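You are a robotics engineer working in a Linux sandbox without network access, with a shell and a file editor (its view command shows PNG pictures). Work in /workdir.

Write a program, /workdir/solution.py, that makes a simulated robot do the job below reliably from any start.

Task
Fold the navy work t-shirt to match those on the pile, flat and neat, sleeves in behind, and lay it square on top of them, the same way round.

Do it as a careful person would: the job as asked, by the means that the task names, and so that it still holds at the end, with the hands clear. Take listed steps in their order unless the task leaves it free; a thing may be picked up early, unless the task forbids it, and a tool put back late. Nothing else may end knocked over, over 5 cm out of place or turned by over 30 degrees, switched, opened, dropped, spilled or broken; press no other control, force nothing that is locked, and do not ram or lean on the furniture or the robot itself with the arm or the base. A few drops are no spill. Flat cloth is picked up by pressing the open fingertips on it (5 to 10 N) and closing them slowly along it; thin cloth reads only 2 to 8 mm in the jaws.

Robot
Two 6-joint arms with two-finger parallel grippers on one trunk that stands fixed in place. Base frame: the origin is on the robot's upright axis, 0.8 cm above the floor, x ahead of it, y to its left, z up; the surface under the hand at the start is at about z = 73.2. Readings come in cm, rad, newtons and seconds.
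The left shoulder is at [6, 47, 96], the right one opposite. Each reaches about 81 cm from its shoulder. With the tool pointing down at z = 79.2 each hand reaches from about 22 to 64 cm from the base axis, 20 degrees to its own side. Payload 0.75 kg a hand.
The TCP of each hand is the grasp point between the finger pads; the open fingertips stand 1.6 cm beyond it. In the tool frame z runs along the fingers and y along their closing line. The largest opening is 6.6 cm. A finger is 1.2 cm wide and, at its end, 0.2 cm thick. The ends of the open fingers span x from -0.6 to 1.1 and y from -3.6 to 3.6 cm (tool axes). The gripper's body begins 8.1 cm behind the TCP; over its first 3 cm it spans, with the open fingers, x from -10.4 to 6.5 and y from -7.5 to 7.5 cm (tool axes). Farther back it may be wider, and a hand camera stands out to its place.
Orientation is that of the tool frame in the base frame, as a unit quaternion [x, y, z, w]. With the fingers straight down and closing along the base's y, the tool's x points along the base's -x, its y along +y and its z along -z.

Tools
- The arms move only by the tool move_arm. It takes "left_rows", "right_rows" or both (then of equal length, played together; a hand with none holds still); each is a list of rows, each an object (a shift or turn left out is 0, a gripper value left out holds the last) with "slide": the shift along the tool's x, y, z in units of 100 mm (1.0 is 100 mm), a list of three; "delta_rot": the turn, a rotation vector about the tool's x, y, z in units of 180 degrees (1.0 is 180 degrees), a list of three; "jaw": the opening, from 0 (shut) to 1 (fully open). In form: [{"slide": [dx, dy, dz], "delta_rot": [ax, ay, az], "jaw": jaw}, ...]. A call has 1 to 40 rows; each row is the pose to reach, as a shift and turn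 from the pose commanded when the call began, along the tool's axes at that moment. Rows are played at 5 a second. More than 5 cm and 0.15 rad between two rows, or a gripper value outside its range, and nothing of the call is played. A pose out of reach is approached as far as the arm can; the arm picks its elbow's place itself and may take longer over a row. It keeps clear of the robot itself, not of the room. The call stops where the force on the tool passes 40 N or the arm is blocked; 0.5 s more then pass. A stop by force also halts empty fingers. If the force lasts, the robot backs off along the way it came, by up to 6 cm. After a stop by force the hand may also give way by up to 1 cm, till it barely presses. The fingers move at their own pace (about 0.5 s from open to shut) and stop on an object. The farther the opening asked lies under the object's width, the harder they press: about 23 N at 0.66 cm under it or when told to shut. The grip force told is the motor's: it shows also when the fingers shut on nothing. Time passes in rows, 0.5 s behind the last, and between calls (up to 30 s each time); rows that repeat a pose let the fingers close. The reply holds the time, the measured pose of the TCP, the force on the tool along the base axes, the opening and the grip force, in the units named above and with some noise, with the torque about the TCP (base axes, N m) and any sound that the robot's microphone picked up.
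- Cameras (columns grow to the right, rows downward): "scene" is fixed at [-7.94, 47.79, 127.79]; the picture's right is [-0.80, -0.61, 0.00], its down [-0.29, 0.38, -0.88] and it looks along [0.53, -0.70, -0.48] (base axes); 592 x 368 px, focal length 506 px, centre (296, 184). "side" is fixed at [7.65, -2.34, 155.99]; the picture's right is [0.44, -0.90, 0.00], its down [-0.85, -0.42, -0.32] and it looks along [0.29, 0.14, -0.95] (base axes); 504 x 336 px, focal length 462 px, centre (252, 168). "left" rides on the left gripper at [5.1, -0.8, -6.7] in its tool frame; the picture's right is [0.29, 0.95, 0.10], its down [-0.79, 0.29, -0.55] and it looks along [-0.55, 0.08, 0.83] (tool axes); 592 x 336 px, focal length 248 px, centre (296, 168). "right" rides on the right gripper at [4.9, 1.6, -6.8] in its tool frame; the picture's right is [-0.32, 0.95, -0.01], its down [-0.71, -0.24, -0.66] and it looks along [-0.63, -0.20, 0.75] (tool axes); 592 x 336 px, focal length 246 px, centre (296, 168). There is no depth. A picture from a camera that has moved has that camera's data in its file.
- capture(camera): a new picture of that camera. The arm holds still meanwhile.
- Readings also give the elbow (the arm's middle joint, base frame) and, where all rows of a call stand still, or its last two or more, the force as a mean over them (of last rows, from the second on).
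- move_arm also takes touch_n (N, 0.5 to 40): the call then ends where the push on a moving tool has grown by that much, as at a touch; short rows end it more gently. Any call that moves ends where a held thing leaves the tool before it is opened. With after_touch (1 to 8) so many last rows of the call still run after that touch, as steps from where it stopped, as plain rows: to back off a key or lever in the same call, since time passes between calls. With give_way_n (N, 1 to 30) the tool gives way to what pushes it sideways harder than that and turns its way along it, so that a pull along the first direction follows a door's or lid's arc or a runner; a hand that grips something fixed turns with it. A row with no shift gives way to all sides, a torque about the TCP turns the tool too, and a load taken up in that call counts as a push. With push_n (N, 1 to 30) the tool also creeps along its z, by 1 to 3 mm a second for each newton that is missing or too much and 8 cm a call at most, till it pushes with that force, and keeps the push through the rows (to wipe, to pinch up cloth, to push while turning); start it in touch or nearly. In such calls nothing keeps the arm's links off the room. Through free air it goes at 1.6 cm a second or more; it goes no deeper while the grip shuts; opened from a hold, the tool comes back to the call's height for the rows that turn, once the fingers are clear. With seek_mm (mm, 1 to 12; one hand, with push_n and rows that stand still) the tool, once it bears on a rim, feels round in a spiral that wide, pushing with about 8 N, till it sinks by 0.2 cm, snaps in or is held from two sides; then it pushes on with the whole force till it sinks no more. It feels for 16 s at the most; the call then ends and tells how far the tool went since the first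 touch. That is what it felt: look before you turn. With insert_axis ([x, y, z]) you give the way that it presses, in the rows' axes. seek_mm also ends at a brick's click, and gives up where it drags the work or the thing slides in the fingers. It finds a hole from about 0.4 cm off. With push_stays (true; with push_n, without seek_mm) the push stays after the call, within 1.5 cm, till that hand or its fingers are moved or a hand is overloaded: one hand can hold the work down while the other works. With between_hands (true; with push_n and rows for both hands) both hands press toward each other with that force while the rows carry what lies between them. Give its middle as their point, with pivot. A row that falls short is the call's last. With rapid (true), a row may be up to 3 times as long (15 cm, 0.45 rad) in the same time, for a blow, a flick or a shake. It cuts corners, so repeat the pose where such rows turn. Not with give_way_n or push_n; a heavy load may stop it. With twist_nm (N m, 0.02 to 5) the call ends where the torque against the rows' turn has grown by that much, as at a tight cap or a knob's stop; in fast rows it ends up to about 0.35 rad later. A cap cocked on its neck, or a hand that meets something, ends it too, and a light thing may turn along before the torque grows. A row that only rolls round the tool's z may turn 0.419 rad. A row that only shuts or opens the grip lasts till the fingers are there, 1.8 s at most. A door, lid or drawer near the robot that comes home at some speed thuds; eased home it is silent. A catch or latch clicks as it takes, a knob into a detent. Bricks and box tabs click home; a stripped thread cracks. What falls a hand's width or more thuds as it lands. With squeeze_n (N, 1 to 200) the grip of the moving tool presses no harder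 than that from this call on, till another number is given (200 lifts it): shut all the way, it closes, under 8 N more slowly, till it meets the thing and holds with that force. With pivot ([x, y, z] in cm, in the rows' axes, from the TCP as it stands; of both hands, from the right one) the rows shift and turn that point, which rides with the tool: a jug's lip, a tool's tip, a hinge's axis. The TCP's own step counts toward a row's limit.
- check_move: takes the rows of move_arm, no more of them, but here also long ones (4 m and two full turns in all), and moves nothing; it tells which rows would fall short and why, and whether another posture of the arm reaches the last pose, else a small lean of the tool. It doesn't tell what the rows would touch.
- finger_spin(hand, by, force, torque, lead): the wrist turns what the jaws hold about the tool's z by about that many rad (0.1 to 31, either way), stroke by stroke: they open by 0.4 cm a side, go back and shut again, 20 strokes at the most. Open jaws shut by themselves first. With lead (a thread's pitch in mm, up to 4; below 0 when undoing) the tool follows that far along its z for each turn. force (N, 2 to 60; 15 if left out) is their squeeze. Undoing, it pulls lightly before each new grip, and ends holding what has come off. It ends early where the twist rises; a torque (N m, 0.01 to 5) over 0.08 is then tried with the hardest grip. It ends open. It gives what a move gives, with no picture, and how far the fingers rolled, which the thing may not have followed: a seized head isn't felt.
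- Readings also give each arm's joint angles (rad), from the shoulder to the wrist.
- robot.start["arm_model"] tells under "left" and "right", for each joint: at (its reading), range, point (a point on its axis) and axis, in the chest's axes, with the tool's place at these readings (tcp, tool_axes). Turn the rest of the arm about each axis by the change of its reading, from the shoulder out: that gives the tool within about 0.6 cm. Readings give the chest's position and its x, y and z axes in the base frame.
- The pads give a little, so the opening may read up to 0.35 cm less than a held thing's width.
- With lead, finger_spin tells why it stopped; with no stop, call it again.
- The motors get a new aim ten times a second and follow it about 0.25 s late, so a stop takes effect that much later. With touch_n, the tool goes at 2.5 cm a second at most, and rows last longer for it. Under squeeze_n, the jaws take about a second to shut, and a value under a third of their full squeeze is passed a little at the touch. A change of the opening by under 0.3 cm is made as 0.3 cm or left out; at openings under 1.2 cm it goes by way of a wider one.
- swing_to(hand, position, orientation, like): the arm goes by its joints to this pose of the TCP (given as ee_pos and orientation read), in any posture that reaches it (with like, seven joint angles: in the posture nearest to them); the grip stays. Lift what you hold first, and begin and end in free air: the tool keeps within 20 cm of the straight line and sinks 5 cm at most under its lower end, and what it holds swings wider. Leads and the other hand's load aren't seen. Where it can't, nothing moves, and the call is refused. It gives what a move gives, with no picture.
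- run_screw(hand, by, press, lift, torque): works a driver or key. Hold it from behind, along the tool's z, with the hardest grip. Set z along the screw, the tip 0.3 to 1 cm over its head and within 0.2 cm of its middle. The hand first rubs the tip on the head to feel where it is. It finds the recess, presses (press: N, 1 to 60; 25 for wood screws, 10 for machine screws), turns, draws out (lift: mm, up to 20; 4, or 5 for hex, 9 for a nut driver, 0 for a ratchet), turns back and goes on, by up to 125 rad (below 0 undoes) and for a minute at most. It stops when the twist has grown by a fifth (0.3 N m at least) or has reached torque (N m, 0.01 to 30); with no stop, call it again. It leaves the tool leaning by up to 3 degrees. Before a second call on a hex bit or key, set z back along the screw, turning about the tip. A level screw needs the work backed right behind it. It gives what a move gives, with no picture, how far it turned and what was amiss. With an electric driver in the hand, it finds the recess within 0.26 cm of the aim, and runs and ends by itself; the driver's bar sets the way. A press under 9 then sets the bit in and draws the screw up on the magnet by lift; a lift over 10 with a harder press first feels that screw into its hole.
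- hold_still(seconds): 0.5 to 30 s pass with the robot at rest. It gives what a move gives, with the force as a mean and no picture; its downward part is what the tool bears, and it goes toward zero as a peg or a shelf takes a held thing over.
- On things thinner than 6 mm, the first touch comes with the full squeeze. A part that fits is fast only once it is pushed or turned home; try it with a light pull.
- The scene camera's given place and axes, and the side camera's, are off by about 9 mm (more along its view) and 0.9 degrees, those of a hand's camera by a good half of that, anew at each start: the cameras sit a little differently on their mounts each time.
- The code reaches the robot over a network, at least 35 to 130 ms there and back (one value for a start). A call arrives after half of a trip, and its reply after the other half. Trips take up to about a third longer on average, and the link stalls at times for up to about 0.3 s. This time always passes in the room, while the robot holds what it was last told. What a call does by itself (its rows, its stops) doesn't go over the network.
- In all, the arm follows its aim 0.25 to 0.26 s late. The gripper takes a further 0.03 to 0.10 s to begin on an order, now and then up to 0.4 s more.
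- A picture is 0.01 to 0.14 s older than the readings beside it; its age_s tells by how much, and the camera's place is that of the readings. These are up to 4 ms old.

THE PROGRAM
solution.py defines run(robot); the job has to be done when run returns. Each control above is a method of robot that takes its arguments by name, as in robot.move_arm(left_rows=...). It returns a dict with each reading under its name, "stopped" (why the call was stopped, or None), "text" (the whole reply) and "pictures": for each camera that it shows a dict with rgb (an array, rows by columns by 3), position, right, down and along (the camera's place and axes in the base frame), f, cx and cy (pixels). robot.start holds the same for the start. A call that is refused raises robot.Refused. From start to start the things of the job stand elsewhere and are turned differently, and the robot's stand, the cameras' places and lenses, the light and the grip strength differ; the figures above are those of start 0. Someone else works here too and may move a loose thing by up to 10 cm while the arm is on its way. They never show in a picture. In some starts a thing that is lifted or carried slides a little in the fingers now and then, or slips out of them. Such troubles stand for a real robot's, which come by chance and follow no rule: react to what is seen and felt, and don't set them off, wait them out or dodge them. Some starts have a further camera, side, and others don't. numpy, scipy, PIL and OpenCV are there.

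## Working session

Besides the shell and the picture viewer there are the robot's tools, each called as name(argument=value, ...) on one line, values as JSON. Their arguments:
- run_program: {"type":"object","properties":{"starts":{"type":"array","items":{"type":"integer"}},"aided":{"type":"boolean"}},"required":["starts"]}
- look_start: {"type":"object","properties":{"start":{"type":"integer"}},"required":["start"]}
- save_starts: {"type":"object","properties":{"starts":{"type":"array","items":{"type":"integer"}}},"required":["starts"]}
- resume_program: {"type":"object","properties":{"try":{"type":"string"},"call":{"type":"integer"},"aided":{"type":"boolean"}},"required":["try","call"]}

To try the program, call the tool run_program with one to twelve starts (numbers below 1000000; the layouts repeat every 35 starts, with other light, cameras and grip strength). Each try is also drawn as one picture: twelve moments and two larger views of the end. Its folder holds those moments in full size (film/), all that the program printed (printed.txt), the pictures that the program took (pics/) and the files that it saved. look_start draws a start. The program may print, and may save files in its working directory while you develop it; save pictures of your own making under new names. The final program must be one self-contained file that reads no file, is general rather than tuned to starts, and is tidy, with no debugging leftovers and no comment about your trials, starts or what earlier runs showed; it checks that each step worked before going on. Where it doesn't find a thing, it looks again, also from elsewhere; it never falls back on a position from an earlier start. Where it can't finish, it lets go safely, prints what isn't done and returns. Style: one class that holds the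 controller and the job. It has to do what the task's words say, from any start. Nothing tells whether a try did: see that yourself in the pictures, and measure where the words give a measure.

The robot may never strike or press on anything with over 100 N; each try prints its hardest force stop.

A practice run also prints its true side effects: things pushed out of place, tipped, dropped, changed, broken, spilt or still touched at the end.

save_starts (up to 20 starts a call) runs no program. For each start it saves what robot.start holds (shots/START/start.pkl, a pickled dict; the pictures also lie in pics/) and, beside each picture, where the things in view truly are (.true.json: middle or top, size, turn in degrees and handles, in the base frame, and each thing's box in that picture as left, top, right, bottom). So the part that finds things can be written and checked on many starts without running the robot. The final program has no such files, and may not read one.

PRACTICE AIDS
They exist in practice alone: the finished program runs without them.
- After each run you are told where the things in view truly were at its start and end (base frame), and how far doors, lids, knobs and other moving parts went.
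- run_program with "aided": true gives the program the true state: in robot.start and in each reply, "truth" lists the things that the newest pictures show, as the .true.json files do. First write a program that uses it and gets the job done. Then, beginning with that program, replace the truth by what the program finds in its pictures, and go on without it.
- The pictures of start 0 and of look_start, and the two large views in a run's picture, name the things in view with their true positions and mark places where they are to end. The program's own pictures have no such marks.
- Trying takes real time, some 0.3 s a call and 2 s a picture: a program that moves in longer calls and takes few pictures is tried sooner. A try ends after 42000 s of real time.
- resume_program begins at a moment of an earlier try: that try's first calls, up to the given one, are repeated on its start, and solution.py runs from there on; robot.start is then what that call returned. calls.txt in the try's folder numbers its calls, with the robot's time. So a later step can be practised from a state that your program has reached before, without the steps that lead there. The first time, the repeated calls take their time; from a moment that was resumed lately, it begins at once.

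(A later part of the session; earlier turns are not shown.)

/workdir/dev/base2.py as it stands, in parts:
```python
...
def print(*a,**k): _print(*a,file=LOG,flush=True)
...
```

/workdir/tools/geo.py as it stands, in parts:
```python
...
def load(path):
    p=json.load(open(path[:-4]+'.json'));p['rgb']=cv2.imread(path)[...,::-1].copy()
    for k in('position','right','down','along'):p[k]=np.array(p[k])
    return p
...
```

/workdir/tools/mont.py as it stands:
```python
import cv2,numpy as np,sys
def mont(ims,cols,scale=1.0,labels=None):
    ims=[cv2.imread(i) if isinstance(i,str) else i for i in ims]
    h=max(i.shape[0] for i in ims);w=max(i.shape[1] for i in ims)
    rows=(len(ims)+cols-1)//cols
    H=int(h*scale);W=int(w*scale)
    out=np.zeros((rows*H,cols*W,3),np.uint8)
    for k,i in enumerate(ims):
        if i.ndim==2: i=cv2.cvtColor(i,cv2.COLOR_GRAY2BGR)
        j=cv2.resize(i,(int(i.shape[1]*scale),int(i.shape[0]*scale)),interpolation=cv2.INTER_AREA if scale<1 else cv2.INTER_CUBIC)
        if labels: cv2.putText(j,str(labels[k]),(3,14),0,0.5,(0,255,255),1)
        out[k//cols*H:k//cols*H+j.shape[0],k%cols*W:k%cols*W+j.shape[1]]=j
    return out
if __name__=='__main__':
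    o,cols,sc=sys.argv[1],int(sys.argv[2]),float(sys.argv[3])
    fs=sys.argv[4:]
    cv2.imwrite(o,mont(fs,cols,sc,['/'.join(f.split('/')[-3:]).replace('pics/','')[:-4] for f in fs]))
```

View /workdir/view/a.png

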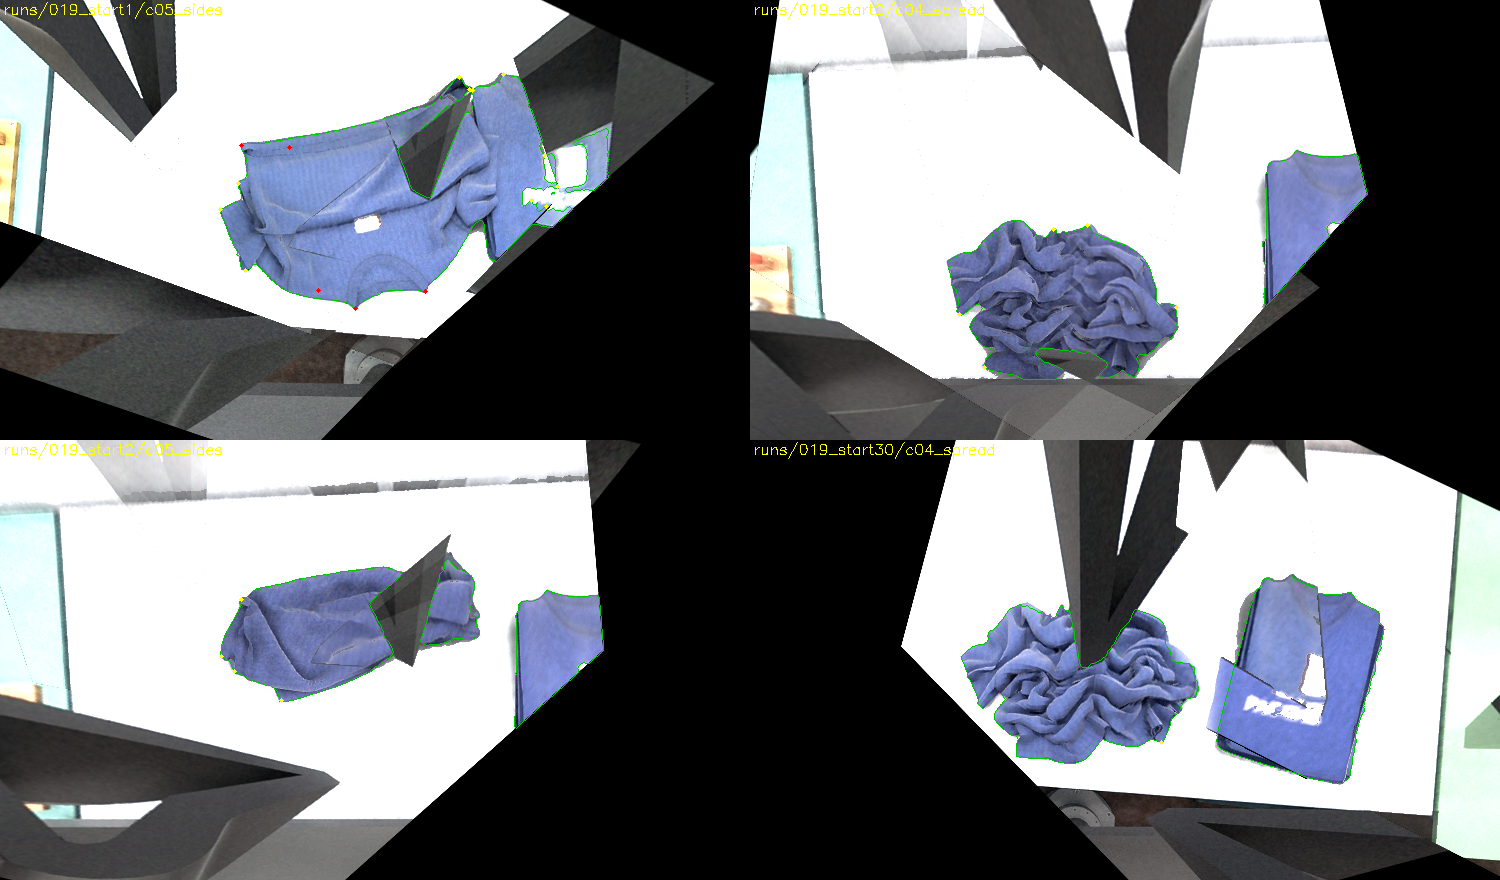

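```bash
cd /workdir; cat > /tmp/l.py <<'E'
import glob,pickle,json,numpy as np
for s in range(35):
    fs=glob.glob(f'shots/{s}/pics/*.true.json')
    T={}
    for f in fs:
        d=json.load(open(f)); d=d if isinstance(d,list) else d.get('things',d)
        for t in d: T[t['name'][:4]]=t
    n=T.get('navy',{});p=T.get('fold',{})
    print(s,[c[:2] for c in n.get('own_corners',[])[:2]],n.get('centre',[])[:2],p.get('centre',[])[:2],p.get('yaw',-90)+90, 'side' if any('side' in f for f in fs) else '')
E
python3 /tmp/l.py; cat tools/mock.py; ls /tmp/new*.pkl | wc -l
```

```text
0 [[23.5, -7.2], [22.0, 22.5]] [36.8, 7.3] [] 0 side
1 [[31.0, -6.8], [34.7, 22.6]] [46.6, 5.2] [] 0 side
2 [[17.5, -6.7], [19.6, 22.9]] [32.5, 6.1] [45.2, -47.4] -1.0 side
3 [[22.8, -8.9], [19.6, 20.6]] [35.2, 6.4] [49.8, -37.9] 4.0 side
4 [[29.6, -10.0], [36.2, 19.0]] [46.4, 0.4] [] 0 side
5 [[32.1, 0.7], [36.1, 30.1]] [47.8, 12.5] [] 0 side
6 [[29.5, -11.0], [32.6, 18.5]] [44.9, 1.3] [49.7, -41.0] 10.0 side
7 [[19.8, -14.7], [22.4, 14.9]] [35.0, -2.1] [44.5, -50.1] 1.0 side
8 [[26.3, -18.4], [31.5, 10.8]] [42.5, -7.3] [] 0 side
9 [[34.5, -5.5], [22.4, 21.6]] [41.7, 12.8] [52.5, -33.0] 6.0 side
10 [[30.6, -8.3], [39.1, 20.2]] [48.0, 0.9] [53.7, -45.6] -6.0 side
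11 [[24.8, -11.9], [20.9, 17.5]] [36.9, 3.6] [46.9, -43.1] -5.0 side
12 [[37.0, -11.6], [28.3, 16.7]] [46.3, 5.7] [51.3, -41.2] 25.0 side
13 [[35.7, -5.3], [34.6, 24.4]] [49.2, 9.0] [] 0 side
14 [[19.4, -17.1], [46.0, -4.0]] [37.9, -23.6] [11.4, -59.0] -44.0 side
15 [[30.9, -12.8], [29.1, 16.8]] [44.0, 1.8] [] 0 side
16 [[31.0, -9.8], [24.8, 19.3]] [41.8, 6.7] [41.1, -34.8] 3.0 side
17 [[34.6, 6.3], [32.1, 35.9]] [47.4, 21.2] [] 0 side
18 [[26.6, -7.8], [26.7, 21.9]] [40.7, 5.9] [] 0 side
19 [[35.4, -5.4], [41.1, 23.7]] [51.8, 5.5] [] 0 side
20 [[35.4, -10.6], [32.9, 19.0]] [48.2, 4.3] [] 0 side
21 [[23.5, -23.9], [20.9, 5.7]] [36.2, -8.9] [50.0, -52.6] -6.0 side
22 [[32.9, -1.6], [23.5, 26.5]] [41.8, 15.9] [] 0 side
23 [[29.7, -19.9], [31.4, 9.7]] [44.5, -7.0] [46.7, -47.2] -21.0 side
24 [[19.7, -25.6], [45.1, -10.4]] [38.7, -30.5] [1.0, -66.7] -53.0 side
25 [[30.7, -6.5], [25.1, 22.6]] [41.9, 9.7] [48.5, -34.9] 7.0 side
26 [[27.3, -13.3], [21.4, 15.8]] [38.3, 3.0] [42.4, -42.1] -2.0 side
27 [[34.8, -10.5], [33.6, 19.2]] [48.2, 3.9] [] 0 side
28 [[33.5, -26.8], [31.8, 2.8]] [46.7, -12.2] [53.2, -53.1] 17.0 side
29 [[30.6, -10.1], [25.5, 19.1]] [42.0, 5.8] [47.3, -39.5] 5.0 side
30 [[33.7, -12.7], [30.8, 16.9]] [46.3, 2.4] [47.0, -40.8] -15.0 side
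31 [[30.4, -9.2], [23.1, 19.5]] [40.6, 7.6] [49.2, -39.1] -5.0 side
32 [[26.6, -19.3], [25.7, 10.3]] [40.2, -5.1] [56.4, -49.3] 15.0 side
33 [[24.2, 4.7], [25.4, 34.3]] [38.8, 17.9] [49.2, -32.4] 8.0 side
34 [[28.3, 7.0], [30.5, 36.6]] [43.3, 19.7] [] 0 side
# kinematic dry run with faked perception: python3 tools/mock.py START
import sys,os,pickle,numpy as np,glob,json
from scipy.spatial.transform import Rotation as Rot
S=int(sys.argv[1]);os.makedirs(f'/tmp/mock_start{S}',exist_ok=True);os.chdir(f'/tmp/mock_start{S}')
ns={};exec(open('/workdir/dev/base.py').read(),ns);sys.path.insert(0,'/workdir/tools')
import dbg;from dbg import *
D=pickle.load(open(f'/tmp/new{S}.pkl','rb'))
class Refused(Exception):pass
class Robot:
    Refused=Refused
    def __init__(s):
        s.start=D['start'];s.p={h:np.array(s.start[h+'_ee_pos']) for h in HANDS};s.R={h:Rot.from_quat(s.start[h+'_orientation']).as_matrix() for h in s.p};s.w={h:6.6 for h in s.p};s.t=0;s.floor=0;s.q={}
    def reply(s):
        r=dict(stopped=None,text='',time_s=s.t,pictures={})
        for h in s.p:
            r[h+'_ee_pos']=s.p[h].tolist();r[h+'_orientation']=Rot.from_matrix(s.R[h]).as_quat().tolist()
            r[h+'_force']=[0,0,10 if s.p[h][2]+1.6*s.R[h][2,2]<D['zt']+s.floor+0.4 else 0];r[h+'_gripper_width']=s.w[h];r[h+'_grip_force']=0
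        return r
    def swing_to(s,hand,position,orientation,**k):
        s.p[hand]=np.array(position);s.R[hand]=Rot.from_quat(orientation).as_matrix();s.t+=1.5;s.q.pop(hand,0)
        if not ns['ok'](hand,s.p[hand],s.R[hand]):print('swing unreachable',hand,position)
        return s.reply()
    def capture(s,camera): return dict(pictures={camera:s.start['pictures'][camera]})
    def hold_still(s,seconds): s.t+=seconds;return s.reply()
    def move_arm(s,left_rows=None,right_rows=None,**k):
        assert not(left_rows and right_rows) or len(left_rows)==len(right_rows)
        B={h:(s.p[h],s.R[h]) for h in HANDS};n=len(left_rows or right_rows);assert 1<=n<=40;gap=99
        for i in range(n):
            for h,rows in(('left',left_rows),('right',right_rows)):
                if not rows:continue
                r=rows[i];p0,R0=B[h];p=p0+R0@np.array(r['slide'])*10;R=R0@Rot.from_rotvec(np.array(r['delta_rot'])*np.pi).as_matrix()
                m=3 if k.get('rapid') else 1
                assert np.linalg.norm(p-s.p[h])<=5*m,('step',h,p,s.p[h])
                assert Rot.from_matrix(R@s.R[h].T).magnitude()<=0.15*m,'turn'
                q,d=ns['ik'](h,p,R)
                if q is None or abs(q).max()>3.0 or q[1]>1.21 or q[-2]>2.18:print(J.stage,'limit',h,p.round(1),q,d)
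                elif h in s.q and abs(q-s.q[h]).max()>0.5:print(J.stage,'jump',h,p.round(1),s.q[h],q)
                if q is not None:s.q[h]=q
                s.p[h],s.R[h]=p,R
                if 'jaw' in r:s.w[h]=max(0.25,6.6*r['jaw'])
            a,b=[s.p[h]+(np.vstack([HULL,[[8,0,-8],[0,0,0]]])+[0,0,TIP])@s.R[h].T for h in HANDS];gap=min(gap,np.linalg.norm(a[:,None]-b,axis=2).min())
        if gap<6:print(J.stage,'hands close',round(gap,1),s.p)
        s.t+=0.5+0.2*n
        return s.reply()
R=Robot()
class Fake(Debug):
    def keep(s,*a):pass
    def show(s,*a):pass
    def dots(s,*a,**k):pass
    def calibrate(s,v):s.table=D['zt'];return True
    def V(s):
        s.errors=D['errors'];return [p for p in D['V'] if p['cam'] in HANDS]
    def chart(s,v,h=.4):
        o=Debug.chart(s,s.V(),h);s.errors=0*s.errors;return o
    def press(s,spots,height=0.,*a,**k):
        R.floor=height if height>2 else 0;return Debug.press(s,spots,height,*a,**k)
    def match_pile(s,v,m,a):return np.array(m),a,1
    def fold_line(s,v,n,c):return offset(n,12,4,14),offset(c,12,-2,-9)
    def measure_strip(s,v,m):return m+(-14,0),m+(14,0)
exec(open('/workdir/tools/mock_extra.py').read()) if os.path.exists('/workdir/tools/mock_extra.py') else 0
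J=Fake(R);J.run();print('done t=',round(R.t,1));os.system("grep -E '!!|===|TROU' log.txt | head -40")
35
```

```bash
cd /workdir; for s in 5 9 3 0 26 10 7 8 28; do echo "S$s"; grep -B4 '^=== strip' runs/019_start$s/log.txt | head -3 | tail -2 | sed 's/ln=[0-9]* F=\[[^]]*\]//g' | cut -c1-150; sed -n '/^=== strip/,/^strip/p' runs/019_start$s/log.txt | grep truth | sed "s/'centre.*'corners//" | cut -c1-260; done; python3 tools/mont.py view/a.png 3 0.8 runs/019_start{5,9,3,0,26,10,7,8,28}/c06_strip.png
```

```text
S5
[ 975 t=86.1 #63] | l [63.8 49.4 28.2] e=[-0.4 -0.1 -1.5]  w=0.3 | r [ 63.7 -12.5 27.9] e=[-0.5 0.5 -1.8]  w=0.42
[ 1035 t=89.7 #64] | l [32.5 49.2 1.1] e=[-0. -0.3 -0.1]  w=0.3 | r [ 32.5 -13.5 0.8] e=[ 0. -0.5 -0.4]  w=0.42
truth {': [[55.1, 51.9, 73.6], [32.1, 51.1, 74.0], [32.2, -14.4, 74.9], [57.6, -14.7, 74.2]], 'top_z': 76.2, 'own_corners': [[49.6, 51.1, 73.6], [37.4, 49.9, 73.6], [49.1, -4.1, 74.2], [34.8, -1.0, 73.5]], 'lies_open': 0.49, 'neck': [46.6, -15.3, 73.6]} pile [
S9
[ 921 t=89.3 #64] | l [63.8 49.3 28.5] e=[-0. -0.2 -0.9]  w=0.32 | r [ 63.4 -12.6 28.4] e=[-0.5 0.4 -0.9]  w=0.2
[ 989 t=93.2 #65] | l [33. 49.3 1.3] e=[ 0.5 -0.2 0.1]  w=0.32 | r [ 32.3 -13.3 0.6] e=[-0.2 -0.3 -0.6]  w=0.2
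truth {': [[60.0, 50.9, 74.3], [30.5, 50.5, 74.6], [32.1, -14.5, 74.1], [52.0, -16.4, 74.0]], 'top_z': 76.4, 'own_corners': [[55.5, 51.7, 73.4], [39.9, 49.8, 74.4], [49.7, -2.5, 74.6], [47.3, 3.5, 73.3]], 'lies_open': 0.53, 'neck': [45.0, -14.1, 73.4]} pile [5
S3
[ 901 t=86.8 #63] | l [63.8 48.2 28.3] e=[-0.3 -0.3 -1.3]  w=0.29 | r [ 63.6 -13.5 28.2] e=[-0.5 0.5 -1.4]  w=0.22
[ 964 t=90.5 #64] | l [32.9 48.3 1.3] e=[ 0.4 -0.2 0.1]  w=0.3 | r [ 32.7 -14.2 0.7] e=[ 0.2 -0.2 -0.5]  w=0.22
truth {': [[58.9, 46.3, 74.2], [32.0, 48.6, 74.8], [32.5, -14.6, 74.8], [56.4, -16.0, 74.3]], 'top_z': 77.9, 'own_corners': [[56.9, 48.0, 73.8], [37.1, 49.0, 73.7], [47.0, -3.9, 74.9], [41.4, 1.3, 73.7]], 'lies_open': 0.5, 'neck': [46.6, -15.5, 73.8]} pile [49
S0
[ 880 t=85.7 #65] | l [62.8 48.2 27.5] e=[-0.3 -0.3 -1.1]  w=0.34 | r [ 62.4 -13.5 26.9] e=[-0.7 0.5 -1.7]  w=0.36
[ 947 t=89.3 #66] | l [32.6 48.2 1.2] e=[ 0.1 -0.3 -0. ]  w=0.34 | r [ 32.5 -14.2 0.9] e=[ 0. -0.2 -0.3]  w=0.36
truth {': [[62.4, 45.7, 74.6], [33.0, 49.0, 75.0], [31.1, -15.0, 74.3], [55.0, -15.9, 74.7]], 'top_z': 77.3, 'own_corners': [[60.2, 47.5, 73.3], [36.4, 48.9, 73.4], [48.7, -3.8, 73.9], [37.6, -0.8, 73.3]], 'lies_open': 0.51, 'neck': [44.4, -15.9, 73.3]} pile [
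S26
[ 973 t=88.7 #63] | l [63.7 47. 28.7] e=[-0.4 -0.5 -1. ]  w=0.4 | r [ 63.2 -14.2 28. ] e=[-1. 0.8 -1.7]  w=0.21
[ 1039 t=92.3 #64] | l [33.3 47.2 1.5] e=[ 0.8 -0.3 0.3]  w=0.4 | r [ 32.3 -14.9 0.9] e=[-0.2 0.1 -0.3]  w=0.21
truth {': [[60.0, 44.7, 73.5], [30.7, 47.9, 74.8], [30.4, -13.2, 74.9], [52.9, -17.7, 73.8]], 'top_z': 78.1, 'own_corners': [[56.5, 46.6, 73.5], [32.8, 46.0, 73.5], [46.7, -3.0, 74.9], [40.6, 1.6, 73.4]], 'lies_open': 0.5, 'neck': [45.1, -15.6, 73.5]} pile [41
S10
[ 930 t=85.6 #65] | l [63.5 46.9 28.1] e=[-0.3 -0.6 -1.2]  w=0.35 | r [ 63.3 -14.2 28.2] e=[-0.5 0.8 -1.1]  w=0.23
[ 994 t=89.2 #66] | l [32.9 47.2 1.3] e=[ 0.4 -0.3 0.1]  w=0.32 | r [ 32.6 -15.2 0.9] e=[ 0.1 -0.2 -0.3]  w=0.23
truth {': [[57.0, -16.0, 73.8], [56.3, 49.6, 73.3], [31.8, 47.2, 74.3], [31.5, -16.3, 73.3]], 'top_z': 76.2, 'own_corners': [[50.5, 49.0, 73.3], [35.6, 43.8, 73.2], [48.9, -4.3, 73.9], [37.4, -1.5, 73.2]], 'lies_open': 0.52, 'neck': [45.3, -17.2, 73.3]} pile [
S7
[ 882 t=87.5 #66] | l [63.7 44.1 28.3] e=[-0.2 -0.4 -1.1]  w=0.26 | r [ 63.3 -17.7 27.7] e=[-0.6 0.3 -1.6]  w=0.3
[ 947 t=91.1 #67] | l [32.6 44.7 0.9] e=[ 0.1 0.2 -0.3]  w=0.26 | r [ 32.7 -18.3 0.9] e=[ 0.2 -0.3 -0.3]  w=0.3
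truth {': [[58.3, -19.4, 74.8], [61.5, 44.0, 74.2], [32.5, 45.7, 74.2], [33.3, -19.6, 74.6]], 'top_z': 77.6, 'own_corners': [[53.8, 46.0, 74.2], [37.3, 43.9, 74.2], [50.9, -9.2, 74.9], [37.3, -7.1, 74.2]], 'lies_open': 0.51, 'neck': [46.9, -19.8, 74.2]} pile [
S8
[ 768 t=82.0 #63] | l [63.7 44.8 28. ] e=[-0.2 -0.7 -1.4]  w=0.21 | r [ 63.6 -16.7 28.2] e=[-0.3 0.3 -1.2]  w=0.25
[ 842 t=85.6 #64] | l [32.8 45.6 1.4] e=[0.3 0.1 0.2]  w=0.21 | r [ 32.6 -17.1 0.9] e=[ 0.1 -0.1 -0.3]  w=0.25
truth {': [[58.1, -18.9, 73.8], [54.8, 44.6, 76.0], [32.3, 47.2, 75.6], [31.7, -18.2, 74.9]], 'top_z': 77.9, 'own_corners': [[52.2, 44.9, 73.9], [35.1, 44.9, 73.9], [50.1, -6.7, 74.2], [36.3, -8.0, 73.8]], 'lies_open': 0.5, 'neck': [45.3, -19.8, 73.9]} pile [5
S28
[ 862 t=87.4 #66] | l [63.9 42.7 28.5] e=[-0.3 -0.8 -1.2]  w=0.26 | r [ 63.5 -18.5 28.1] e=[-0.6 0.5 -1.6]  w=0.3
[ 934 t=91.0 #67] | l [32.6 43.6 1.1] e=[ 0.1 0.1 -0.1]  w=0.26 | r [ 32.6 -19. 1. ] e=[ 0.1 -0. -0.2]  w=0.3
truth {': [[58.6, -20.8, 74.1], [61.2, 40.4, 74.2], [32.5, 43.4, 75.3], [32.4, -21.0, 75.3]], 'top_z': 77.5, 'own_corners': [[56.5, 43.0, 74.2], [35.5, 42.7, 74.2], [50.2, -9.1, 74.6], [36.9, -9.1, 74.1]], 'lies_open': 0.5, 'neck': [45.7, -21.8, 74.2]} pile [5
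```

View /workdir/view/a.png

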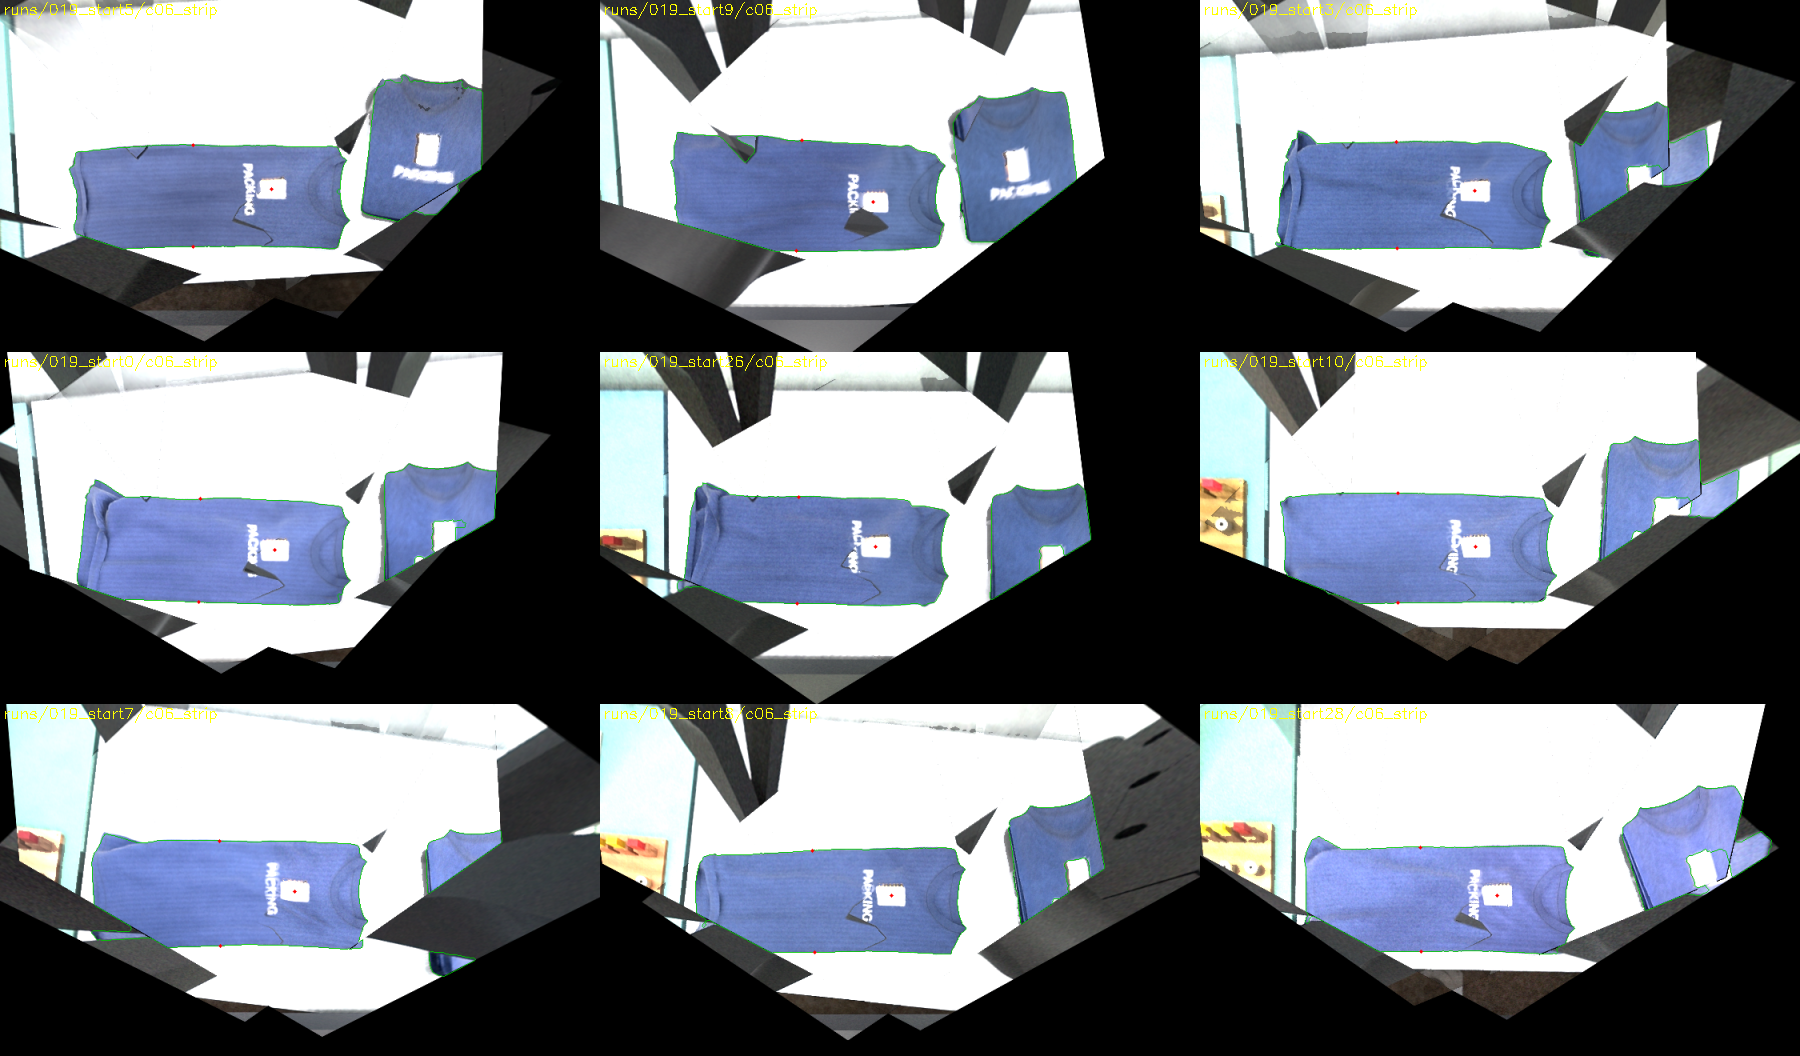

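```bash
cd /workdir; python3 tools/mont.py view/a.png 3 1 $(for s in 5 3 26 9; do ls runs/019_start$s/pics/*side.png | tail -4 | head -1; ls runs/019_start$s/film/0[78]*.png; done)
```

```text
(no output)
```

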